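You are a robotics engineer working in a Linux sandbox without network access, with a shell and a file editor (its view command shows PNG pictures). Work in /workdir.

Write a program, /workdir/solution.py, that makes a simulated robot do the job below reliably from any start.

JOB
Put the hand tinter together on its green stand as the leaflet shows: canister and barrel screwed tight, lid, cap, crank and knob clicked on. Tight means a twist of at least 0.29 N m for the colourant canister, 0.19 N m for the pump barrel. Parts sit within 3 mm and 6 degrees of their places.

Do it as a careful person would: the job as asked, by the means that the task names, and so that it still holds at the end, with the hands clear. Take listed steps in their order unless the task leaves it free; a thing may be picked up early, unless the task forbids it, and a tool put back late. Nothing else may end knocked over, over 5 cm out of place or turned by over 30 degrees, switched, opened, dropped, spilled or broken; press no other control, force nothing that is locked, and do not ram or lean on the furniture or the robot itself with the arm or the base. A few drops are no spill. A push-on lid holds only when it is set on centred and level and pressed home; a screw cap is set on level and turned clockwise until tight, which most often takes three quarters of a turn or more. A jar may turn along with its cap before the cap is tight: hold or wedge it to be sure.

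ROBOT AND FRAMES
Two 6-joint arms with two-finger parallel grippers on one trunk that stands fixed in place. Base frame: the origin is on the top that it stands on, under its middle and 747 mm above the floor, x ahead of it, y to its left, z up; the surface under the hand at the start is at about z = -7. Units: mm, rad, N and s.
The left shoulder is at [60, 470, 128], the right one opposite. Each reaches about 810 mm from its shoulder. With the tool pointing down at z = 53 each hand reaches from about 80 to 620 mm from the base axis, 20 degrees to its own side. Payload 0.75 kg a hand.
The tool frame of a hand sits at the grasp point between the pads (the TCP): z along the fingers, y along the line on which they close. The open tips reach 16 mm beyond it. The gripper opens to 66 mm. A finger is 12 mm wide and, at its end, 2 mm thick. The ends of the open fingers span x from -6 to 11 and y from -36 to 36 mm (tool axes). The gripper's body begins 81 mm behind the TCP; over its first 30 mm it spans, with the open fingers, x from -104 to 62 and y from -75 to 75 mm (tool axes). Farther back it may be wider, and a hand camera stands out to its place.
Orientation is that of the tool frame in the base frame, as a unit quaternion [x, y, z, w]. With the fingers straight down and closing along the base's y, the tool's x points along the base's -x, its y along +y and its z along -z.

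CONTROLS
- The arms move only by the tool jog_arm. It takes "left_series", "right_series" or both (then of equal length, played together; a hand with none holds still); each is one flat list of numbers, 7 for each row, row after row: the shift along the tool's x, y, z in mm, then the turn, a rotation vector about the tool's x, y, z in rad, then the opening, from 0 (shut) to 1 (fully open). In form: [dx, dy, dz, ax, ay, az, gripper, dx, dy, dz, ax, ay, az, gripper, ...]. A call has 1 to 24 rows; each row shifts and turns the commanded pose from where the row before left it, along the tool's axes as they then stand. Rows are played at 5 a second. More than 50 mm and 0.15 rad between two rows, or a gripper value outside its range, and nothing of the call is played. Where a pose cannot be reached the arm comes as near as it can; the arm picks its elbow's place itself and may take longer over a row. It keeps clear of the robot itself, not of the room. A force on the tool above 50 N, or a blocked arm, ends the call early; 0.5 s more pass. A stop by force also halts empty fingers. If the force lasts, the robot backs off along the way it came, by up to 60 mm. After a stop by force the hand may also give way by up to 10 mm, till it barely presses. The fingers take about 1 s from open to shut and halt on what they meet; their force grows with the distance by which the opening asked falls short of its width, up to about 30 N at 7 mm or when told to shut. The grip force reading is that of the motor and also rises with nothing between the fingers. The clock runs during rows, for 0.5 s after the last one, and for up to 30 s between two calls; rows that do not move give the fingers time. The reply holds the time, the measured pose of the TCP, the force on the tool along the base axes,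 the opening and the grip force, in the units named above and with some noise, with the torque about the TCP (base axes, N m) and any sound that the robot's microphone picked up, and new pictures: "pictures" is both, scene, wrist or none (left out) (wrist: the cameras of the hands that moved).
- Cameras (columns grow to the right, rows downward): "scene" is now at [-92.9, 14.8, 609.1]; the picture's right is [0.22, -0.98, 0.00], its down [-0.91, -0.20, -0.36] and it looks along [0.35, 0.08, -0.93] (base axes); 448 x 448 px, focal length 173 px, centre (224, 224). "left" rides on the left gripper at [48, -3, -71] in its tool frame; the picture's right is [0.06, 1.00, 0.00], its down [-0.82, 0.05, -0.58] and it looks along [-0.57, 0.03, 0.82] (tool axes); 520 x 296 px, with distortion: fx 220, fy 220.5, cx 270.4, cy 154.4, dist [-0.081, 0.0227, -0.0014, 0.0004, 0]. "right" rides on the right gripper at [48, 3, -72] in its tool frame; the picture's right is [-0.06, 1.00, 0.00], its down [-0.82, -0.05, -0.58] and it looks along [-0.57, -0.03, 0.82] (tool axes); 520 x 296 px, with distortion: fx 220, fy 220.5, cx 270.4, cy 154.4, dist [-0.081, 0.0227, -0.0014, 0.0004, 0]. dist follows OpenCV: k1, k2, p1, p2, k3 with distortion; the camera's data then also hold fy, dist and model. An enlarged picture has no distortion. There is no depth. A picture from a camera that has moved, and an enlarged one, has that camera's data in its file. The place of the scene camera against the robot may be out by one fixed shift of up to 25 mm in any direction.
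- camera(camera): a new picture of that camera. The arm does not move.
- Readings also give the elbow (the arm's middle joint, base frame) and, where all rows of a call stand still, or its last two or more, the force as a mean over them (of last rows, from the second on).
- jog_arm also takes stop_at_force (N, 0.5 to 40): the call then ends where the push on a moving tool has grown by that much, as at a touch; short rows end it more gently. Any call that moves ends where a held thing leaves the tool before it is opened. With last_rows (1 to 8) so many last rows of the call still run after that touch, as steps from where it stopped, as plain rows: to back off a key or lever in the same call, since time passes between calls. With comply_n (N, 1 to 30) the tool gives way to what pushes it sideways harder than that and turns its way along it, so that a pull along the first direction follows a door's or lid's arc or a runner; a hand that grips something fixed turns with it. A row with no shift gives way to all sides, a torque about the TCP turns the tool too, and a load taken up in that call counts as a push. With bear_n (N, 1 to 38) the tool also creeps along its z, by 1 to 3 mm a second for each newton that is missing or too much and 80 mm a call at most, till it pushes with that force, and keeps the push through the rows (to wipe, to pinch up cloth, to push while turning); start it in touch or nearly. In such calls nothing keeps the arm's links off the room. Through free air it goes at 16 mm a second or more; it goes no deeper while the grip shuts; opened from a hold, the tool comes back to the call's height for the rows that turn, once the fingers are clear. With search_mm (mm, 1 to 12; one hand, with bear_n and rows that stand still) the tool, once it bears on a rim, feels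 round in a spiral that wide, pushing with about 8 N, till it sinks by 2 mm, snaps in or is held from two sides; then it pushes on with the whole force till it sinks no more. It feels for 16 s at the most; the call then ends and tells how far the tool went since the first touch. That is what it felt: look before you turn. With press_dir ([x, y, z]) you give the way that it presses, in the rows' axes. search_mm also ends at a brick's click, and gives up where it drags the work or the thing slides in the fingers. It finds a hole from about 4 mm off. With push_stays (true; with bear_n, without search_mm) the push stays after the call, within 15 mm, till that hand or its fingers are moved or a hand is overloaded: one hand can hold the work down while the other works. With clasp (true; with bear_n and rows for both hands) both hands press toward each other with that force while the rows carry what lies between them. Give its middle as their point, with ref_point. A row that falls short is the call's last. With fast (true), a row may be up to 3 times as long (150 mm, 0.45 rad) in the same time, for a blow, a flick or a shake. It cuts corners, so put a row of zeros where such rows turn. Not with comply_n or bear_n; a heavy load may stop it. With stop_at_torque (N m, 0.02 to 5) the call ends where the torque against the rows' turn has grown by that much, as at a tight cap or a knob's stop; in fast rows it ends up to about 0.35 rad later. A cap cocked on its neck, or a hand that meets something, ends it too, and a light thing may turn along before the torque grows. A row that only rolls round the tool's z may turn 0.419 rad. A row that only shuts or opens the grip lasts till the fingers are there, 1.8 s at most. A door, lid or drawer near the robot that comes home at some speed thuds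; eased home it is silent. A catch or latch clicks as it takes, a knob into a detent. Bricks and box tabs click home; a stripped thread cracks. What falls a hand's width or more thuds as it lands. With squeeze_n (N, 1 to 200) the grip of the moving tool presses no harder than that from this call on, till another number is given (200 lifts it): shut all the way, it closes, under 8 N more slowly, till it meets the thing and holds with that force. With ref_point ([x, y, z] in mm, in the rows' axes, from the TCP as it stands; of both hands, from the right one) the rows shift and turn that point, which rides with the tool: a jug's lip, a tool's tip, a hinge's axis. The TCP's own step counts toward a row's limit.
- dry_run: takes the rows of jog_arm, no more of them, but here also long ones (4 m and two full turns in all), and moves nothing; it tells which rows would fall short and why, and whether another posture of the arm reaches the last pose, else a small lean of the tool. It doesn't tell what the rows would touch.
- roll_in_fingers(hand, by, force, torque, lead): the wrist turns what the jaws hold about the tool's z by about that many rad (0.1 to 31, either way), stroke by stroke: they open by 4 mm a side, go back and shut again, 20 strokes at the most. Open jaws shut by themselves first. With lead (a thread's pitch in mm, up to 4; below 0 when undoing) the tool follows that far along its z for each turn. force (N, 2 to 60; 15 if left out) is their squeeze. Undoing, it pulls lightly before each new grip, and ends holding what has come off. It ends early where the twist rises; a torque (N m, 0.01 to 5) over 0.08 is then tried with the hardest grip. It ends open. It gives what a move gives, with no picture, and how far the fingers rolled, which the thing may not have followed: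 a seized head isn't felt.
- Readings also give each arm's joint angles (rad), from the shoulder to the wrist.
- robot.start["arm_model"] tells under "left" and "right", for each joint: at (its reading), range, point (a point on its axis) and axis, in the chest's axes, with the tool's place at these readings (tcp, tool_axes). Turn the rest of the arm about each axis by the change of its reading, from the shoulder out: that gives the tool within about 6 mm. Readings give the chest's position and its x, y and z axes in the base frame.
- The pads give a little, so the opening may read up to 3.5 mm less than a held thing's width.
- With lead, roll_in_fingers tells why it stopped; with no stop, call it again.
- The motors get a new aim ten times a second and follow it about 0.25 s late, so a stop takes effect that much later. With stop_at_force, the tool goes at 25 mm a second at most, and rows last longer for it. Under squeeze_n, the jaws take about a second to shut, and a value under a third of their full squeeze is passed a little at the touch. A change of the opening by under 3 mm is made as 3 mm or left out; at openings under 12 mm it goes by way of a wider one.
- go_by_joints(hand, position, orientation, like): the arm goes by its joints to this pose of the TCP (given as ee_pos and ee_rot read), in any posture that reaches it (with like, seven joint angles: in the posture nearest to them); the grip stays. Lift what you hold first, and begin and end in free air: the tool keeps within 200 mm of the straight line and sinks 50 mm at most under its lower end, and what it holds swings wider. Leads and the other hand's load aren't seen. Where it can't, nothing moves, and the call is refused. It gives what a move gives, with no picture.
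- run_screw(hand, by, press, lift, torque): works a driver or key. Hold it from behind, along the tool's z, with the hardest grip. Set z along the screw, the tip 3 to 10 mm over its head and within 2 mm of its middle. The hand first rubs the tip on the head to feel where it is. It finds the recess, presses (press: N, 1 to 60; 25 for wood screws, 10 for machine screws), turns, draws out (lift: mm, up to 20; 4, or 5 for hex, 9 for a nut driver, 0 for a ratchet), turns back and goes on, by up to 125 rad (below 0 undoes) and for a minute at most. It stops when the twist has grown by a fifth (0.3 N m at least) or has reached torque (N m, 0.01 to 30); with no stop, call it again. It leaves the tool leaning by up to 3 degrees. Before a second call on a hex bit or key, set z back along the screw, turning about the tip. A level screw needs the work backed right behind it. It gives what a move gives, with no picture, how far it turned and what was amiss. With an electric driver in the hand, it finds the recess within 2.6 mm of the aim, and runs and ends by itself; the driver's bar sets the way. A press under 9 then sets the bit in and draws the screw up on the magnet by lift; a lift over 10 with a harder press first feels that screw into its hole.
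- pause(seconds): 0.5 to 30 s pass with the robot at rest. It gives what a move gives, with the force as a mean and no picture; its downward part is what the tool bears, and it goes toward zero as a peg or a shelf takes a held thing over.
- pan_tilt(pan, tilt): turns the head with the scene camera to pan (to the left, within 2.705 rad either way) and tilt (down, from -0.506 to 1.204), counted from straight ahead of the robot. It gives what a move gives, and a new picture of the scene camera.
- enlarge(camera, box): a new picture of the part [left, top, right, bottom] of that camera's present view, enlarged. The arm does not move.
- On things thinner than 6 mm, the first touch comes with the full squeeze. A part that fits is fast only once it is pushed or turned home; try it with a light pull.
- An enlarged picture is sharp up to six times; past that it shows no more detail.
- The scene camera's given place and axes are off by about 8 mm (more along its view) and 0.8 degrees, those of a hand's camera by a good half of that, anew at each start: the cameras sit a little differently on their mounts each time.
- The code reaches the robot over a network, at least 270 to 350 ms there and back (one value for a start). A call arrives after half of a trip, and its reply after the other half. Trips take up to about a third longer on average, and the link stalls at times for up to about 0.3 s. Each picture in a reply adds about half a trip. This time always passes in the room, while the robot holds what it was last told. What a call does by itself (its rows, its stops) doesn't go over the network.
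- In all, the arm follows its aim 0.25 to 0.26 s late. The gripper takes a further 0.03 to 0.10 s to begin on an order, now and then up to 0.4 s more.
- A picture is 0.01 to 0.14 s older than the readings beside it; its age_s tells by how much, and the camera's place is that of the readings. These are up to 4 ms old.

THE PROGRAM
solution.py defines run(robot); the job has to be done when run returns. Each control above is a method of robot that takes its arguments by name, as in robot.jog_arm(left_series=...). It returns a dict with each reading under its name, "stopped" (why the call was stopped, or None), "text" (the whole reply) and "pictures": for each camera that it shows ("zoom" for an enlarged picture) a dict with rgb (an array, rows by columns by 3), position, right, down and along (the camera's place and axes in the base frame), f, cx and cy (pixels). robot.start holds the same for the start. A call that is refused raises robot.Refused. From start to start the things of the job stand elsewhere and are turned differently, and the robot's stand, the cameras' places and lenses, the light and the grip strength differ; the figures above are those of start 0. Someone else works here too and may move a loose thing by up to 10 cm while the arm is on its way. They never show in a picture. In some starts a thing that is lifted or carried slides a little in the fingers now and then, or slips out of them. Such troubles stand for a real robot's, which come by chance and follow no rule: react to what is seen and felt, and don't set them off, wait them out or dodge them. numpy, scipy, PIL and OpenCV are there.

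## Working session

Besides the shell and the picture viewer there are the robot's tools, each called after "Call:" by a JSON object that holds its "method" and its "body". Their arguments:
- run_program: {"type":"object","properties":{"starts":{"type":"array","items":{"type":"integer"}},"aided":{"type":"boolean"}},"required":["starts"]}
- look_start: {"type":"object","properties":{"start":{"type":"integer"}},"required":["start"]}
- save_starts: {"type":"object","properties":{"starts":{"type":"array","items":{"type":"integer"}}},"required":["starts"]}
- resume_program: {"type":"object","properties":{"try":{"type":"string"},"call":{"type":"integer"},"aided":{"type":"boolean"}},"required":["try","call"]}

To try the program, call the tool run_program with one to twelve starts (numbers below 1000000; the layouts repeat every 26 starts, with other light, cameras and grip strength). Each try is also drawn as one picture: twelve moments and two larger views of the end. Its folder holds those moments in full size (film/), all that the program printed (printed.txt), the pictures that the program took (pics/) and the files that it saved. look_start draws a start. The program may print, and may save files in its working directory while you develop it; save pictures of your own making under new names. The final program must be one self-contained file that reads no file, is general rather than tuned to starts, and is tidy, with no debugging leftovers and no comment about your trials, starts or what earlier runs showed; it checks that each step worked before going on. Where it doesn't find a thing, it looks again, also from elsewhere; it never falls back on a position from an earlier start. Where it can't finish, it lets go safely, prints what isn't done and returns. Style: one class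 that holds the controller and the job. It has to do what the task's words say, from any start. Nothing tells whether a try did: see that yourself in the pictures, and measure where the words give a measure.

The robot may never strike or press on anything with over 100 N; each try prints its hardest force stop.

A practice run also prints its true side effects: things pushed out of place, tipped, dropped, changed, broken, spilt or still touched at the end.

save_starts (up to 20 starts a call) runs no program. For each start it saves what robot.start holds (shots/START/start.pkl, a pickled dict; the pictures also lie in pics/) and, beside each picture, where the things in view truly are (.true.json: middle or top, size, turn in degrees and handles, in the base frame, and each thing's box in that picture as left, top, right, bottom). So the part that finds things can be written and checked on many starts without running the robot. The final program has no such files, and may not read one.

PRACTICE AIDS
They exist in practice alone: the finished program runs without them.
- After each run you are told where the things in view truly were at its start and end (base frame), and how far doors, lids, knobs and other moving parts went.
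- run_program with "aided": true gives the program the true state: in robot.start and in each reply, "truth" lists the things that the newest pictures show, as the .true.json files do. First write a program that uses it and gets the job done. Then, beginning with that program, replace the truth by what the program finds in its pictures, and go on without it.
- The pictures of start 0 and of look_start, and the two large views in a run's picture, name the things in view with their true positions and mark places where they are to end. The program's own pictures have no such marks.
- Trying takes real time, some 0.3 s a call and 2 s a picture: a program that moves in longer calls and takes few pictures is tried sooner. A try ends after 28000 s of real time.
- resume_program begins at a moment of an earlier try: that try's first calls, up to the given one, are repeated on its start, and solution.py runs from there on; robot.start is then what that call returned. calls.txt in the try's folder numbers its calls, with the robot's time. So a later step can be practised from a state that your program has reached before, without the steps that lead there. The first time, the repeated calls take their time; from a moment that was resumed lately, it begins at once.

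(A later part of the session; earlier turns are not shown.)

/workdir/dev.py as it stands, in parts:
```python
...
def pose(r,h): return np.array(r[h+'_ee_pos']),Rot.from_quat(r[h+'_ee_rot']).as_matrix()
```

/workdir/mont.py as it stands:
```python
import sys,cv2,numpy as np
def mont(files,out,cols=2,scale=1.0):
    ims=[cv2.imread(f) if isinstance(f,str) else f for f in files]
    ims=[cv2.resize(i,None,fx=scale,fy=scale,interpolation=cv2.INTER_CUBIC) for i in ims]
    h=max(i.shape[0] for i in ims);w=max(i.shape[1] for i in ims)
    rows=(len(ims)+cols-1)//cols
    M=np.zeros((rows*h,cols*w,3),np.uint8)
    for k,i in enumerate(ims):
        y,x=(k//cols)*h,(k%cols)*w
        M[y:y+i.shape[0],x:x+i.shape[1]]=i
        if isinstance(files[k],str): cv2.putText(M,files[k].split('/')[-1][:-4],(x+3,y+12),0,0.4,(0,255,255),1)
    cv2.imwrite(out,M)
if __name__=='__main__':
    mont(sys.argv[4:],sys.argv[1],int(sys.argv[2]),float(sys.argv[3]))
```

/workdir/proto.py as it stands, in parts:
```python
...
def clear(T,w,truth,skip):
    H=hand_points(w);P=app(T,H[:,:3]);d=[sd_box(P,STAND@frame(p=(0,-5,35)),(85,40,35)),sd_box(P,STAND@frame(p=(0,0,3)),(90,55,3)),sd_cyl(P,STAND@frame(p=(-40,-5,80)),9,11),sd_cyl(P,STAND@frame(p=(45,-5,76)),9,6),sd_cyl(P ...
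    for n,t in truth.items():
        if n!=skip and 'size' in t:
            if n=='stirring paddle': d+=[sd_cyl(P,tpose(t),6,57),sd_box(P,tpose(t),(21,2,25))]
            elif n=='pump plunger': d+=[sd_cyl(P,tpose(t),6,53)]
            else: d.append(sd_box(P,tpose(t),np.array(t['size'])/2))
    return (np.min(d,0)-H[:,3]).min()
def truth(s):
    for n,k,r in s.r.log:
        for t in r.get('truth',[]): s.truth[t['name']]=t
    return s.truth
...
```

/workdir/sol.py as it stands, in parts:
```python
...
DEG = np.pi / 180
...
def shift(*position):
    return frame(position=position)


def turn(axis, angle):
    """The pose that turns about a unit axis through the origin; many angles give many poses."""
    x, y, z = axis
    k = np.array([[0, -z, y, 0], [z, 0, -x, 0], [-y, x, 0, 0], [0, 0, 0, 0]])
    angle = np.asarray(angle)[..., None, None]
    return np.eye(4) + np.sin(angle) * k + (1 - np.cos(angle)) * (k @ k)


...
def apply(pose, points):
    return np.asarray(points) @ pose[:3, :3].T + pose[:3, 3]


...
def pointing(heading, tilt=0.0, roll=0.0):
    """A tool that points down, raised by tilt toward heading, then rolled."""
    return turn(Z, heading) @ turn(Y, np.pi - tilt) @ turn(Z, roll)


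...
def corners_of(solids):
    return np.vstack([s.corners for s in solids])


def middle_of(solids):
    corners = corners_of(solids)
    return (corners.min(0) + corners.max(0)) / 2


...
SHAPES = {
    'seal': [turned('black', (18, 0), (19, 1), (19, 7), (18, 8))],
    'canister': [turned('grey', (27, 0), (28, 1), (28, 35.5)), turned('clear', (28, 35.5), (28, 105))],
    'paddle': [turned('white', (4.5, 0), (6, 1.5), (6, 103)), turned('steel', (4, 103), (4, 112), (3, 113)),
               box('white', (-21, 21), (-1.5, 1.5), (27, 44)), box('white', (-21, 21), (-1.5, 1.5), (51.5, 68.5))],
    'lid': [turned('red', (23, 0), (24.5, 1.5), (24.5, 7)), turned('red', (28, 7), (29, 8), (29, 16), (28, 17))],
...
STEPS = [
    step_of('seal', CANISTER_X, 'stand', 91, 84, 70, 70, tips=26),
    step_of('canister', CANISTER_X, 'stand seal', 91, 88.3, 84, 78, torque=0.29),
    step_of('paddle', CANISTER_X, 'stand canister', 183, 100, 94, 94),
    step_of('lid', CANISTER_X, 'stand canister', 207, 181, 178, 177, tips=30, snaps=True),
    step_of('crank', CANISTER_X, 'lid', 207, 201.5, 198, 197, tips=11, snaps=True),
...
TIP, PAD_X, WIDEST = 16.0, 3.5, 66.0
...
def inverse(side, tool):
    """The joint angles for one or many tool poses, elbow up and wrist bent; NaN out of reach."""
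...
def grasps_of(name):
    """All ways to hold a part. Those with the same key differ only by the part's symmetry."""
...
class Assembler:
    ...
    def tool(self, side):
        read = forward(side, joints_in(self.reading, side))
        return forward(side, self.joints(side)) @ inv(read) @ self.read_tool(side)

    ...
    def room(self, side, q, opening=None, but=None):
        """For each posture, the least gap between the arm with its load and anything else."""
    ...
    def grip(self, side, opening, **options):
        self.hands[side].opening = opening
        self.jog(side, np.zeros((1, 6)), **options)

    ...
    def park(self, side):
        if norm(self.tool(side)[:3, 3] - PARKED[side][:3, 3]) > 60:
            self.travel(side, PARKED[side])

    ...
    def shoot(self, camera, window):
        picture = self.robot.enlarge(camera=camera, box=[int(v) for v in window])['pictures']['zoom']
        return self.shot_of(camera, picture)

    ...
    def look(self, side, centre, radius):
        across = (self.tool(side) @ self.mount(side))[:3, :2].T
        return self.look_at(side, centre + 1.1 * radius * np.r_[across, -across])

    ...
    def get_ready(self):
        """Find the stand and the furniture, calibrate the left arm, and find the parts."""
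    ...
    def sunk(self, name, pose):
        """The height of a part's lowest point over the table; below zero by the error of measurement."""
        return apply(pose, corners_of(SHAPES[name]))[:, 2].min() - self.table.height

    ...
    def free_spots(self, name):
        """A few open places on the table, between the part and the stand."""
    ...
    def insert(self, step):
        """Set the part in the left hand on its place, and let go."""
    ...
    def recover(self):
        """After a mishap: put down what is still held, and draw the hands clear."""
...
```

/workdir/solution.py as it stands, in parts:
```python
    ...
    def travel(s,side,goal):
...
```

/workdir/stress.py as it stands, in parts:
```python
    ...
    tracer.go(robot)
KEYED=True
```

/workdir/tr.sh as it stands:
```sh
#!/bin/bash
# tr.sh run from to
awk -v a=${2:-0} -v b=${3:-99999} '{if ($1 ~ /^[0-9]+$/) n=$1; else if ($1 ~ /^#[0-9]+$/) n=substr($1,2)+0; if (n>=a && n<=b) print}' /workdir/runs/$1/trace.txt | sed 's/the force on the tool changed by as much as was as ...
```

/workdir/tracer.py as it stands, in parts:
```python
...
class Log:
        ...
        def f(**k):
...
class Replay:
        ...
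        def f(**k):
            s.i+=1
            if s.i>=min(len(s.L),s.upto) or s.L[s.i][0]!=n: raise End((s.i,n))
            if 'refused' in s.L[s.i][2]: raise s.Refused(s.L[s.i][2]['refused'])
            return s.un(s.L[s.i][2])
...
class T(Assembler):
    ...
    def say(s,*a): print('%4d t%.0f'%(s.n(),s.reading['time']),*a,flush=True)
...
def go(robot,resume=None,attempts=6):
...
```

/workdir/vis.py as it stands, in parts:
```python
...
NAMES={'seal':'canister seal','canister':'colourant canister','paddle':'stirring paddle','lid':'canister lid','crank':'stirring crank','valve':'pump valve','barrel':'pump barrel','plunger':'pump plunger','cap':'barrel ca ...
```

View /tmp/m.jpg

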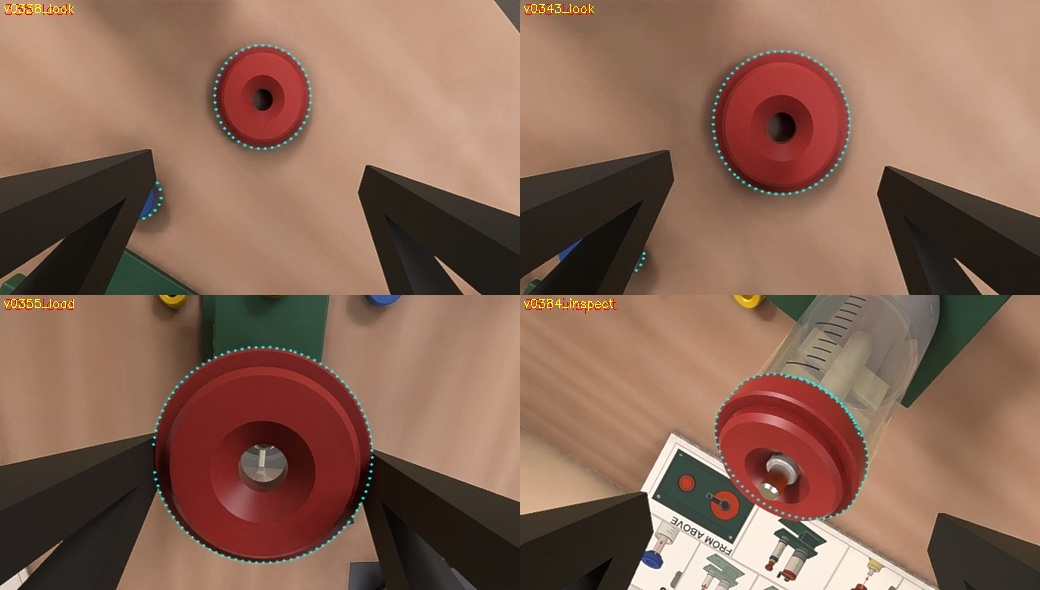

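```bash
cd /workdir; for r in 41 42 44 45 47 48 75; do echo == $r; grep -A7 -E "DROP" runs/054_start$r/trace.txt | grep -E "DROP|inspect|look|survey" | sed 's/  */ /g; s/inspect False.* T /T /'| cut -c1-110 | grep -v survey; grep -E "^[a-zA-Z]" runs/054_start$r/trace.txt | grep -v slipped; done; echo; grep -H -E "look (cap|lid|knob|valve|canister|barrel) .*tilt 1[5-8][0-9]" runs/05*/trace.txt runs/04*/trace.txt | cut -c1-130 | head -20
```

```text
== 41
 344 t611 DROP lid [326.3 252.5 227.9]
 352 t626 T [ 15. 118.] yaw-67 tilt0 foot-1
 432 t776 DROP crank [256.8 387.2 44.8]
 574 t1061 DROP valve [373.2 167.2 190.4]
 583 t1080 T [-50. 166.] yaw120 tilt75 foot-5
 667 t1254 DROP barrel [ 253.9 -159.6 71.6]
 685 t1296 look barrel r1.05 moved [-7. 3. -0.4] tilt 93 sunk -0.5
 906 t1652 DROP plunger [308.8 40.4 151.3]
 915 t1667 T [302. -19.] yaw-12 tilt94 foot-12
1129 t2020 DROP collar [365.6 175.1 184.4]
1138 t2036 T [ -3. 138.] yaw34 tilt0 foot-1
== 42
 81 t207 DROP seal [237.7 307.9 107.9]
 86 t216 T [-79. 56.] yaw41 tilt0 foot0
 89 t222 T [-78. 56.] yaw41 tilt0 foot0
 206 t407 DROP canister [282.2 263.6 136.7]
 214 t423 T [-134. 213.] yaw177 tilt73 foot-11
 407 t833 DROP paddle [300.2 89.9 166.6]
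 414 t844 T [154. 76.] yaw11 tilt0 foot0
 672 t1306 DROP valve [432.4 36.6 39.1]
 680 t1321 T [ 94. 154.] yaw134 tilt90 foot-3
 985 t1842 DROP plunger [298.6 44.4 154.9]
 992 t1854 T [113. 67.] yaw-4 tilt0 foot0
1161 t2146 DROP collar [148.5 125.5 220.2]
1168 t2157 T [ 12. -71.] yaw143 tilt0 foot0
paddle: the grip missed
crank: the fingers met something
== 44
 82 t220 DROP seal [216.7 254.2 114.7]
 87 t229 T [-119. 106.] yaw62 tilt180 foot-1
 90 t235 T [-120. 104.] yaw62 tilt180 foot-1
 159 t340 DROP canister [366.3 469.2 68.4]
 166 t352 T [-234. 108.] yaw-176 tilt90 foot-12
 269 t541 DROP paddle [245.7 148.5 243.4]
 275 t552 T [152. 123.] yaw-30 tilt90 foot-5
 741 t1316 DROP plunger [227. 89.4 222. ]
 746 t1322 T [ 93. -78.] yaw17 tilt94 foot-11
 749 t1331 T [ 94. -78.] yaw17 tilt94 foot-11
 961 t1737 DROP collar [ 41.4 175.8 96.7]
 968 t1748 T [ -18. -165.] yaw-2 tilt0 foot-1
== 45
 307 t588 DROP crank [287.6 374.9 44.6]
 323 t617 look crank r1.10 moved [-1.3 -1.6 0.4] tilt 0 sunk -0.2
 327 t621 look crank r1.09 moved [ 0.1 -0.1 0.3] tilt 0 sunk 0.1
 438 t819 DROP barrel [421.2 60.2 101.4]
 456 t864 look barrel r1.03 moved [-3.1 -0.5 -0.8] tilt 92 sunk -0.9
 949 t1650 DROP knob [277.6 101.6 236.6]
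 956 t1663 T [ 562. -123.] yaw119 tilt70 foot-7
cap: it does not sit on its place
== 47
 281 t550 DROP lid [265.3 202.7 226.5]
 289 t562 inspect True r0.97 s0.76 sh1.00 [ 0. -0.4 0.4] [ 1.5 0.4 -1.1] T [-0. -5.] yaw156 tilt0 foot179
 377 t698 DROP valve [264.2 101.5 105.3]
 382 t704 T [241. -88.] yaw-116 tilt90 foot-3
 387 t719 T [240. -89.] yaw-116 tilt90 foot-3
== 48
 359 t665 DROP crank [251.7 187.5 233.4]
 364 t672 T [-109. -196.] yaw158 tilt90 foot-4
 367 t680 T [-107. -196.] yaw158 tilt90 foot-4
 498 t924 DROP barrel [ 294.7 -158.4 185. ]
 517 t970 look barrel r1.09 moved [ 2.7 0.5 -0.1] tilt 93 sunk -0.3
 685 t1236 DROP plunger [329.9 -66.9 96. ]
 694 t1251 T [ 162. -195.] yaw91 tilt94 foot-7
 900 t1748 DROP cap [335.1 253.7 271.7]
 907 t1760 T [-172. 66.] yaw114 tilt0 foot2
1001 t1899 DROP collar [ 226.9 -165.2 223.1]
1009 t1914 T [253. -28.] yaw-174 tilt0 foot2
paddle: the grip missed
plunger: no hand can get at it
plunger: no hand can get at it
== 75
 124 t291 DROP canister [294.9 149.3 152.9]
 132 t305 T [113. 114.] yaw127 tilt90 foot-5
 301 t598 DROP paddle [300.6 79.7 171.5]
 309 t613 T [ 13. 126.] yaw-84 tilt90 foot-2
 472 t897 DROP crank [114.8 191.2 147.6]
 480 t911 T [ 67. -106.] yaw-131 tilt90 foot-4
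 816 t1538 DROP plunger [281.6 30.3 188.6]
 820 t1542 T [183. -92.] yaw-19 tilt94 foot-6
 823 t1548 T [183. -96.] yaw-19 tilt94 foot-6
1071 t2018 DROP knob [145.9 -93.5 22.2]
1090 t2051 look knob r1.07 moved [ 4.4 -1.3 -0.4] tilt 70 sunk -0.7
1094 t2054 look knob r0.97 moved [-0.2 0.2 0.5] tilt 70 sunk -0.3
plunger: the fingers met something

runs/054_start41/trace.txt: 555 t1026   look valve r0.65 moved [-3.6  2.5  3.7] tilt 180 sunk -0.4
runs/040_start1/trace.txt: 315 t573   look valve r0.72 moved [ 0.8 -1.3 -0.1] tilt 180 sunk -0.1
```

```bash
cd /workdir; cat parts/e_arm.py | sed -n 55,140p; ./tr.sh 054_start40 190 230 | head -30; ls runs/054_start40 runs/054_start40/film | grep -v "^v0" | head -40
```

```text
def awkwardness(q):
    """A cost for postures near the end of a joint, a stretched elbow or a straight wrist."""
    room = np.minimum(q - JOINT_LOW, JOINT_HIGH - q)
    return 3 * ramp(room, 0.3, 0).sum(-1) + 1.5 * ramp(abs(q[..., 3]), 0.8, 2.5)


def fingers(width, length=60.0):
    """The two wedges of a gripper, in the tool frame."""
    return [solid('black', [(x, sign * (width / 2 + y), 15.8 - s) for s in (0, length)
                            for x in (-1.4 - 0.345 * s, 8.55 + 0.203 * s)
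                            for y in (0.08 + 0.092 * s, 1.84 + 0.432 * s)]) for sign in (-1, 1)]


def hand_balls(width):
    """Balls that fill a gripper, in the tool frame."""
    finger = [(x, width / 2 + 0.96 + 0.262 * s, 15.8 - s, 0.88 + 0.17 * s) for s in (1, 4, 8, 13, 19, 26, 34, 43, 53)
              for x in np.linspace(-0.8 - 0.23 * s, 7.9 + 0.09 * s, 4)]
    finger += [(x, width / 2 + y, z, 15) for x in (-12, 12) for y in (18, 28) for z in (-56, -72)]
    rail = [(x, y, -95, 20) for x in (-13, 13) for y in np.linspace(-61, 61, 7)]
    camera = [(48, 0, -72, 20), (32, 0, -80, 15)]
    bracket = [(x, y, -129, 30) for x in (-82, -56) for y in (-8, 8)]
    wrist = [(0, 0, z, 42) for z in (-125, -155, -185, -215)]
    return np.vstack([finger, np.multiply(finger, (1, -1, 1, 1)), rail, camera, bracket, wrist])


def arm_balls(side, q, at_tool):
    upper, fore, tool = links(side, q)
    return np.concatenate([placed(upper, np.array([(0, 0, 200, 40), (20, 0, 260, 45), (60, 0, 300, 45)])),
                           placed(fore, np.array([(x, 0, 0, 40) for x in (55, 110, 165, 220, 260)])),
                           placed(tool, at_tool)], -2)


# ---------------------------------------------------------------- grasps

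# Where a part may be held, the best place first: its width and height there, and how far the tips pass it.
SITES = {
    'seal': [(38, 4, 2), (38, 5, 1)],
    'canister': [(56, 80, 6), (56, 58, 6), (56, 36, 6), (56, 18, 6)],
    'paddle': [(12, 97, 4), (12, 98, 1.5), (12, 80, 3), (12, 13, 3)],
    'lid': [(58, 12, 4.5), (58, 13, 2), (58, 11, 1)],
    'crank': [(22, 10.5, 4), (22, 12.5, 2)],
    'valve': [(16, 18.5, 4), (16, 19, 2), (16, 16.5, 1.5)],
    'barrel': [(30, 75, 6), (30, 52, 6), (36, 18, 5), (30, 80, 3), (30, 52, 3)],
    'plunger': [(12, 82, 4), (12, 80, 2), (12, 50, 3), (23, 7, 3)],
    'cap': [(34, 12.5, 4.5), (34, 13, 2), (34, 11, 1)],
    'collar': [(24, 7.5, 4), (24, 9, 2.5)],
    'knob': [(30, 19, 4), (30, 19, 2)],
}
# To get a part out of a corner, it may also be held by a handle (x, then as above) or by its end faces (width).
HANDLES = {'crank': (35, 12, 19, 3)}
FACES = {'crank': 16.5, 'valve': 24, 'knob': 26}


@lru_cache(None)
def grasps_of(name):
    """All ways to hold a part. Those with the same key differ only by the part's symmetry."""
    across = (0, 15, 30, 40, 48, 56, 70, 90, 110, 124, 132, 140), (0, 180)
    sites = [(0, *site, *across, 0) for site in SITES[name]]
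    sites += [(*HANDLES[name], *across, 12)] if name in HANDLES else []
    sites += [(0, FACES[name], FACES[name] / 2, 3, (90,), (90, 270), 4)] if name in FACES else []
    rows = []
    for rank, (x, width, height, beyond, slants, rolls, makeshift) in enumerate(sites):
        opening = min(WIDEST, width + (9 if name == 'crank' else 14))
        slant, around, roll = (a.ravel() for a in np.meshgrid(slants, range(0, 360, 15), rolls))
        tools = (shift(x, 0, height) @ pointing(around * DEG, slant * DEG, roll * DEG)
                 @ shift(-PAD_X, 0, beyond - TIP))
        gap = clearance(placed(tools, hand_balls(opening)), [body(SHAPES[name], np.eye(4))], 4)
        key = ((rank * 360 + slant) * 360 + roll) * 360 + around % {'crank': 360, 'paddle': 180}.get(name, 1)
        end_on = ramp(norm((tools @ CAMERA)[:, :2], axis=1), 32, 12) * (name in RACK_PLACES)  # a rod hides its own foot
        cost = 1.5 * rank + makeshift + slant / 8 + 4 - gap + 12 * end_on
        rows += [(*row, width, opening) for *row, free in zip(tools, key, cost, gap > 0.8) if free]
    return Record(**dict(zip(('tools', 'key', 'cost', 'width', 'opening'), map(np.array, zip(*rows)))))


def set_downs(name):
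    """The attitudes in which a part may be put on the table. Lid and cap also tip upright from their rim."""
    solids = SHAPES[name]
    lying = {'lid': [(84,)], 'cap': [(88,)], 'seal': [], 'collar': [], 'crank': [(8, 90), (8, -90)],
             'paddle': [(90, 0, 78)], 'barrel': [(92.6,)], 'plunger': [(93.8,)], 'knob': [(70,), (90,)]}.get(name, [(90,)])
    upright = [] if name == 'paddle' else [turn(Z, yaw * DEG) for yaw in range(0, 360, 90 if name == 'crank' else 360)]
    poses = upright + [turn(Z, yaw * DEG) @ resting(solids, *a) for a in lying for yaw in range(0, 360, 45)]
    return [shift(*-apply(pose, middle_of(solids))[:2], 0) @ pose for pose in poses]

 193 t417 take left score 2.8 slant 15 site 100 w 10.7 [363.4 -20.2 115.8]
 194 t420 DROP paddle [273.8 159. 222.1]
 #195 heard: thud, thud F [2.6, -3.8, 3.1] Tz -0.01 w 25.6 
 #196 heard: thud F [2.0, -2.5, 2.3] Tz -0.03 w 0.0 
paddle: it slipped out of the fingers
 198 t427 STEP paddle 552s
 199 t427 base s0.53 sh0.31 [ 0.4 -0.8 0.4]
 199 t427 inspect False r0.04 s0.04 sh0.62 [-0.3 -0. 0. ] [ 0. 0.4 -0.7] T [-729. -339.] yaw-152 tilt90 foot-744
 203 t436 base s0.57 sh0.54 [-0.1 -0.4 0.6]
 203 t436 inspect False r0.20 s0.13 sh0.87 [ 0.2 -0.1 -0.7] [0.1 0. 1.3] T [-729. -338.] yaw-152 tilt90 foot-744
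 203 t436 search paddle
 211 t446 survey scene {'paddle': None, 'lid': 1.02, 'crank': 0.99, 'valve': 0.92, 'barrel': 1.27, 'plunger': 1.01, 'cap': 1.06, 'collar': 0.9, 'knob': 1.05}
 226 t446 survey scene {'paddle': None, 'lid': 0.98, 'crank': 1.0, 'valve': None, 'barrel': 1.27, 'plunger': None, 'cap': 1.1, 'collar': None, 'knob': 1.05}
 230 t506 survey left {'paddle': None}
runs/054_start40:
calls.txt
film
film.png
log.pkl
pics
printed.txt
solution.py
states.pkl
trace.txt

runs/054_start40/film:
00_0s.png
01_44s.png
02_106s.png
03_188s.png
04_291s.png
05_466s.png
06_797s.png
07_1009s.png
08_1264s.png
09_1562s.png
10_1946s.png
11_2323s.png
```

```bash
cd /workdir
sed -i 's/^KEYED=True/KEYED=False/' stress.py
f=""; for r in 41 44; do for p in lid cap knob; do n=$(grep -E "look $p " runs/054_start$r/trace.txt | sed -n 2p | awk '{printf "%04d",$1}'); f="$f runs/054_start$r/v${n}_look.jpg"; done; done; python3 mont.py /tmp/m.jpg 3 1 $f; ls runs/013_start0/pics | wc -l; ls runs/013_start0 | head -50
```

```text
0
calls.txt
film.png
log.pkl
printed.txt
solution.pyls: cannot access 'runs/013_start0/pics': No such file or directory
```

View /tmp/m.jpg

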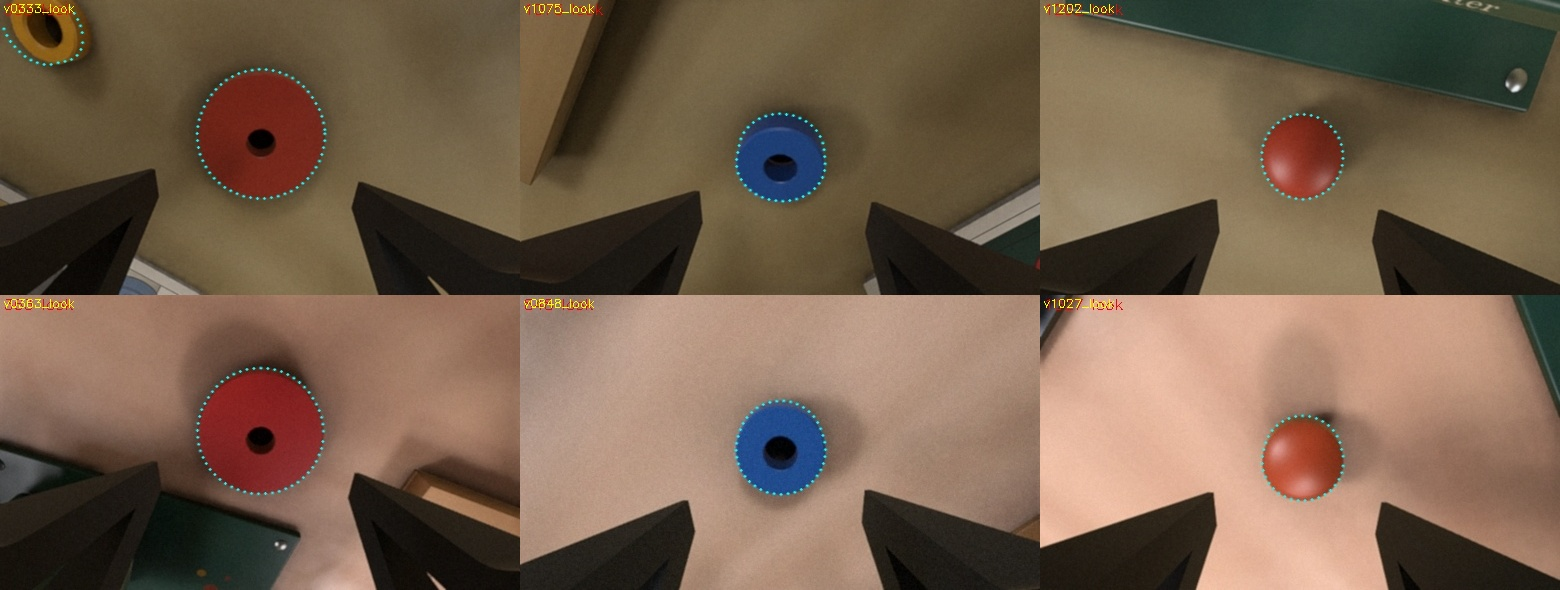

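```bash
cd /workdir; sed -n 62,320p parts/f_control.py; grep -n "def pointing" -A8 parts/*.py; grep NAMES vis.py | head -3
```

```text
class Assembler:
    """Drives both arms. The left one assembles; the right one brings what is beyond its reach."""

    def __init__(self, robot):
        self.robot, self.reading = robot, robot.start
        self.troubles = (Mishap, robot.Refused, ValueError, LookupError, cv2.error)
        self.errors, self.bias = NOMINAL.copy(), np.zeros(3)
        self.hands = {}
        for side in SIDES:
            q = joints_in(self.reading, side)
            self.hands[side] = Record(command=q - lag(q, 0), sag=np.zeros(6), drag=np.zeros(6),
                                      mount=inv(forward(side, q)) @ given_pose(robot.start['pictures'][side]),
                                      opening=WIDEST, load=None)
        self.table = Record(height=NOMINAL[32], rim=None)
        self.trunk = [body(POLE, np.eye(4))] + [body(ARM_FOOT, shift(*SHOULDER[side][:2], 0)) for side in SIDES]
        self.furniture, self.limits, self.rack, self.loose, self.mounted = [], [], [], {}, {}
        self.last_seen, self.false_places, self.bad_grasps = {}, [], []
        self.clicked = self.tight = self.brought = self.in_vain = False
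        self.random = np.random.default_rng(0)

    # ------------------------------------------------------------ state

    def joints(self, side):
        return joints_in(self.reading, side) + self.offsets(side)

    def offsets(self, side):
        return self.errors[SLOTS[side][:6]]

    def read_tool(self, side):
        return frame(forward(side, joints_in(self.reading, side))[:3, :3], self.reading[side + '_ee_pos'])

    def tool(self, side):
        read = forward(side, joints_in(self.reading, side))
        return forward(side, self.joints(side)) @ inv(read) @ self.read_tool(side)

    def mount(self, side):
        return self.hands[side].mount @ twist(self.errors[SLOTS[side][6:]])

    def foot_height(self, side):
        return (self.tool(side) @ self.hands[side].load.pose)[2, 3]

    def on_stand(self, x, height):
        return shift(*self.bias) @ stand_pose(self.errors) @ shift(x, 0, height)

    def fixed(self):
        return [*self.trunk, *self.furniture, *self.rack, *self.mounted.values()]

    def obstacles(self, but=None):
        return self.fixed() + [part for name, part in self.loose.items() if name != but]

    def reaches(self, side, q):
        return np.all((q - self.offsets(side) > JOINT_LOW) & (q - self.offsets(side) < JOINT_HIGH), -1)

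    def room(self, side, q, opening=None, but=None):
        """For each posture, the least gap between the arm with its load and anything else."""
        hand = self.hands[side]
        at_tool = hand_balls(self.reading[side + '_width'] if opening is None else opening)
        if hand.load:
            at_tool = np.vstack([at_tool, placed(hand.load.pose, skin(hand.load.solids))])
        gaps, valid = np.full(len(q), -np.inf), self.reaches(side, q)
        balls = arm_balls(side, q[valid], at_tool)
        above = (balls[..., 2] - balls[..., 3]).min(-1) - self.table.height
        gaps[valid] = np.minimum(clearance(balls, self.obstacles(but) + self.limits), above)
        return gaps

    # ------------------------------------------------------------ motion

    def take_in(self, side, reading):
        """Keep the reply to a move. Tells whether a stop that was asked for came."""
        hand, self.reading, stopped = self.hands[side], reading, reading['stopped'] or ''
        self.clicked |= bool(re.search('heard:.*(snap|click)', reading['text']))
        if stopped or 'short by' in reading['text']:
            hand.command = None
        if hand.load and ('left the tool' in stopped or reading[side + '_width'] < hand.load.width / 2):
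            self.last_seen[hand.load.name], hand.load = self.tool(side)[:3, 3], None
            raise Mishap('it slipped out of the fingers')
        if 'passed its limit' in stopped or 'blocked' in stopped:
            raise Mishap('the hand met something')
        return bool(stopped)

    def jog(self, side, rows, **options):
        """Play rows of six numbers. Tells whether a stop that was asked for came."""
        series = np.c_[rows, np.full(len(rows), self.hands[side].opening / WIDEST)]
        calls = [{side + '_series': series[first:first + 24].ravel().tolist()} for first in range(0, len(series), 24)]
        return any(self.take_in(side, self.robot.jog_arm(**call, **options)) for call in calls)

    def command_for(self, side, q, way):
        """The command that brings the joints to a posture when they come the given way."""
        hand = self.hands[side]
        return q - self.offsets(side) - lag(q, way) - hand.sag + way * hand.drag

    def anchor(self, side):
        """Rows count from the commanded pose. Where a stop has left that unknown, command a known one."""
        hand = self.hands[side]
        if hand.command is None:
            command = self.command_for(side, self.joints(side), 0)
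            pose = forward(side, command)
            try:
                self.take_in(side, self.robot.go_by_joints(
                    hand=side, position=pose[:3, 3].tolist(), like=np.insert(command * JOINT_SIGN[side], 2, 0).tolist(),
                    orientation=Rotation.from_matrix(pose[:3, :3]).as_quat().tolist()))
            except self.robot.Refused:
                command = joints_in(self.reading, side)
            hand.command = command

    def follow(self, side, path, free=False, **options):
        """Move through some postures, commanding each joint ahead by what it will lag.

        A move that ends in free air teaches how far that was off.
        """
        hand = self.hands[side]
        if np.isnan(path).any():
            raise Mishap('a pose is out of reach')
        self.anchor(side)
        start = last = self.joints(side)
        way, poses = np.zeros(6), [forward(side, hand.command)]
        for q in path:
            moves = abs(q - last) > DEAD_BAND
            way, last = np.where(moves, np.sign(q - last), way), np.where(moves, q, last)
            hand.command = self.command_for(side, last, way)
            poses.extend(between(poses[-1], forward(side, hand.command), 45, 0.145))
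        stopped = self.jog(side, [untwist(inv(a) @ b) for a, b in zip(poses, poses[1:])], **options)
        if free and hand.command is not None:
            q = self.joints(side)
            way = np.where(way, way, np.sign(q - start) * (abs(q - start) > 2 * DEAD_BAND))
            surprise = np.clip(self.command_for(side, q, way) - hand.command, -0.015, 0.015) * abs(way)
            hand.sag = np.clip(hand.sag + 0.45 * surprise, -0.035, 0.035)
            hand.drag = np.clip(hand.drag - 0.15 * way * surprise, -0.003, 0.008)
        return stopped

    def glide(self, side, goal, step=10.0, **options):
        """Move the tool along a straight line."""
        return self.follow(side, inverse(side, between(self.tool(side), goal, step)), **options)

    def come_down(self, side, goal, **options):
        """Come to a pose from above, in ever shorter moves."""
        return any(self.glide(side, shift(0, 0, above) @ goal, 4, free=True, **options) for above in (12, 5, 0))

    def rock(self, side, drop):
        """Lower the hand by the shoulder alone, so that it keeps to one arc however the joints stick."""
        step = np.eye(6)[1] * drop / norm((self.tool(side)[:3, 3] - SHOULDER[side])[:2])
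        self.follow(side, self.joints(side) + np.outer((0.5, 1), step))

    def relax(self, side):
        self.follow(side, self.joints(side)[None])

    def take_aim(self, side, foot, target, free):
        """Hover with a point of the tool's frame where rocking will lower it exactly on a target."""
        for count in range(9 if free else 2):
            q, gap = self.joints(side), target - apply(self.tool(side), foot)
            rates = np.array([1e3 * apply(forward(side, q + d) - forward(side, q), foot) for d in 1e-3 * np.eye(6)])
            if norm(gap - rates[1] * gap[2] / rates[1, 2]) < 0.45 + 0.05 * count:
                return
            joints = max(([1, 3, 4], [1, 0, 4], [1, 0, 3]),
                         key=lambda j: abs(np.linalg.det(rates[j])) * (0.4 if 0 in j else 1))
            change = np.linalg.solve(rates[joints].T, gap)
            change[0] += POISE / rates[1, 2]
            change[0] *= abs(change[0] * rates[1, 2]) > 1.8
            q[joints] += np.clip(change, -0.04, 0.04)
            self.follow(side, q[None], free)

    def leg(self, side, start, end, step):
        """Postures on the straight way between two, with the tool's steps about so long."""
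        tools = forward(side, np.linspace(start, end, 9))
        length = max(norm(np.diff(tools[:, :3, 3], axis=0), axis=1).max(),
                     250 * max(map(angle_between, tools, tools[1:]))) * 8
        return np.linspace(start, end, int(length / step) + 2)

    def route(self, side, end):
        """The corners of a free way to a posture."""
        start = self.joints(side)
        margin = 1e-3 + np.zeros(6)
        start = np.clip(start, JOINT_LOW + self.offsets(side) + margin, JOINT_HIGH + self.offsets(side) - margin)
        first, last = self.room(side, np.array([start, end]))
        if last < -2:
            raise Mishap('there is no room for the hand')

        def raised(q, height):
            tool = forward(side, q)
            inward = unit((SHOULDER[side] - tool[:3, 3]) * (1, 1, 0))
            options = inverse(side, np.array([shift(*height * Z + back * inward) @ tool for back in (0, 40, 90)]))
            return list(options[self.reaches(side, options)][:1])

        def detours():
            yield []
            rise = forward(side, end)[2, 3] - forward(side, start)[2, 3]
            for extra in (0, 50, 110, 180):
                yield raised((start + end) / 2, abs(rise) / 2 + extra + 20)
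                yield raised(start, max(rise, 0) + extra) + raised(end, max(-rise, 0) + extra)
            for out, up in product((290, 210), (0, 60, 150)):
                tucked = inverse(side, shift(*SHOULDER[side] + (out, 0, 200)) @ pointing(0))
                yield (raised(start, up) + [np.r_[q[0], tucked[1:5], q[5]] for q in (start, end)] + raised(end, up))
            for _ in range(150):
                share, (up, over, down) = self.random.random(6), self.random.random(3) * (150, 250, 150)
                middle = start + (end - start) * share + self.random.normal(0, 0.25, 6)
                yield raised(start, up) + raised(middle, over) + raised(end, down)

        best = (-np.inf, None)
        for count, corners in enumerate(detours()):
            corners = [start, *corners, end]
            path = np.vstack([self.leg(side, a, b, 12)[1:] for a, b in zip(corners, corners[1:])])
            gone = 12 * np.arange(len(path))
            wanted = np.minimum(np.minimum(first + 0.1 * gone, last + 0.1 * gone[::-1]) - 1, 22)
            spare = ((self.room(side, path) - wanted) / np.maximum(wanted, 4)).min()
            best = max(best, (spare, corners), key=lambda b: b[0])
            if best[0] > -0.01 * min(count, 60):
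                return best[1]
        raise Mishap('there is no free way')

    def travel(self, side, goal):
        """Move through free air to a tool pose."""
        corners = self.route(side, inverse(side, goal))
        for start, end in zip(corners, corners[1:]):
            if abs(end - start).max() > 0.003:
                shares = np.linspace(0, 1, len(self.leg(side, start, end, 24)) + 1)[1:, None]
                self.follow(side, start + (end - start) * (shares - np.sin(2 * np.pi * shares) / 16))
        if norm(self.tool(side)[:3, 3] - goal[:3, 3]) > 25:
            raise Mishap('the arm fell short')

    def grip(self, side, opening, **options):
        self.hands[side].opening = opening
        self.jog(side, np.zeros((1, 6)), **options)

    def bear(self, side, force, rows, goal):
        """Press straight down with a force, for the time of some rows.

        The push bends the arm aside, so the rows steer the tool back over a goal and to its attitude.
        """
        tool = self.tool(side)
        gap = np.clip(untwist(inv(tool) @ shift(0, 0, (tool - goal)[2, 3]) @ goal), -STEERING, STEERING)
        self.jog(side, np.r_[np.tile(gap / 3, (3, 1)), np.zeros((rows - 3, 6))],
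                 bear_n=force, press_dir=(-tool[2, :3]).tolist())
        self.hands[side].command = None

    def allows(self, side, goal):
        """Whether the robot lets the hand come so near to its own body."""
        self.anchor(side)
        command = self.command_for(side, inverse(side, goal), 0)
        row = untwist(inv(forward(side, self.hands[side].command)) @ shift(0, 0, -5) @ forward(side, command))
        text = self.robot.dry_run(**{side + '_series': [*row.tolist(), 1]})['text']
        return not ('body' in text and 'no clear posture' in text)

    def withdraw(self, side):
        """Draw the hand back along its fingers or upward, whichever has more room."""
        tool = self.tool(side)
        goals = [goal for d in (NEAR, NEAR / 2) for goal in (tool @ shift(0, 0, -d), shift(0, 0, d) @ tool)]
        rooms = [min(self.room(side, inverse(side, between(tool, goal, 6))).min(), 0) for goal in goals]
        if np.isfinite(max(rooms)):
            self.glide(side, goals[np.argmax(rooms)], 8)

    def park(self, side):
        if norm(self.tool(side)[:3, 3] - PARKED[side][:3, 3]) > 60:
            self.travel(side, PARKED[side])

    def call_on(self, side):
        """Clear the other arm away."""
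        self.park(SIDES[side == 'left'])

parts/a_geometry.py:75:def pointing(heading, tilt=0.0, roll=0.0):
parts/a_geometry.py-76-    """A tool that points down, raised by tilt toward heading, then rolled."""
parts/a_geometry.py-77-    return turn(Z, heading) @ turn(Y, np.pi - tilt) @ turn(Z, roll)
parts/a_geometry.py-78-
parts/a_geometry.py-79-
parts/a_geometry.py-80-# ---------------------------------------------------------------- solids
parts/a_geometry.py-81-
parts/a_geometry.py-82-def solid(colour, points):
parts/a_geometry.py-83-    hull = ConvexHull(points)
NAMES={'seal':'canister seal','canister':'colourant canister','paddle':'stirring paddle','lid':'canister lid','crank':'stirring crank','valve':'pump valve','barrel':'pump barrel','plunger':'pump plunger','cap':'barrel cap','collar':'dose collar','knob':'plunger knob'}
```

```bash
cd /workdir; cat > flip.py <<'E'
import sys; sys.path.insert(0,'/workdir')
import tracer
from tracer import *
CHEAT=True
def run(robot):
    rng=np.random.default_rng(int(robot.start['pictures']['scene']['rgb'].sum()))
    lo=T.look_over
    def tilt(s,name): return s.robot.truth[NAMES[name]]['tilt']
    def look_over(s,side,name,r):
        lo(s,side,name,r);f=s.loose.get(name)
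        if f:
            mine=np.degrees(np.arccos(np.clip(f.pose[2,2],-1,1)));s.say('  TRUTH',name,tilt(s,name),'WRONG' if abs(mine-tilt(s,name))>35 else '')
            if CHEAT and abs(mine-tilt(s,name))>150:
                h=corners_of(SHAPES[name])[:,2].max();f.pose=f.pose@shift(0,0,h)@turn(Y,np.pi);f.pose[2,3]-=s.sunk(name,f.pose)
    T.look_over=look_over
    def fetch(s,step):
        s.bad_grasps.clear()
        for k in range(4):
            try:
                if k: s.recover()
                s.fetch(step);s.look(('left'),s.tool('left')[:3,3],60);return True
            except s.troubles as e: print(step.name+':',e)
    def myrun(s):
        s.get_ready()
        for name in list(rng.permutation(['lid','cap']))+[rng.choice(['knob','valve'])]:
            step=[x for x in STEPS if x.name==name][0];g=grasps_of(name);cost=g.cost
            for k in range(3):
                g.cost=cost+abs(np.degrees(np.arccos(-g.tools[:,2,2].clip(-1,1)))-56)/1.5
                ok=fetch(s,step);g.cost=cost
                if not ok: break
                load=s.hands['left'].load;best=[]
                for spot in s.free_spots(name)[:3]:
                    t=pointing(rng.uniform(-np.pi,np.pi,6000),rng.uniform(70,170,6000)*DEG,rng.uniform(-np.pi,np.pi,6000))
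                    t=t[(t@load.pose)[:,2,2]<-.7];h=rng.uniform(25,130,len(t))
                    t[:,:3,3]=spot+h[:,None]*Z-t[:,:3,:3]@apply(load.pose,middle_of(load.solids))
                    r=s.room('left',inverse('left',t));m=np.where(r>8,-h-2*np.degrees(np.arccos(-(t@load.pose)[:,2,2])),-1e9);best+=[(m.max(),t[m.argmax()])]
                m,t=max(best,key=lambda b:b[0])
                try:
                    s.travel('left',t);s.say('DROP',name,(s.tool('left')@load.pose)[:3,2:].T.ravel(),m);s.hands['left'].load=None;s.last_seen[name]=s.tool('left')[:3,3]
                    s.grip('left',WIDEST);s.robot.pause(seconds=2);s.park('left')
                except s.troubles as e: print('setup',e);s.recover()
                s.shoot('scene',(0,0,448,448));s.say('LANDED',name,tilt(s,name))
                if tilt(s,name)>150:
                    ok=fetch(s,step);s.say('RESULT',name,ok,tilt(s,name));s.recover();break
    T.run=myrun
    tracer.go(robot)
E
cp flip.py solution.py; ./py -c "import flip"
```

```text
(no output)
```

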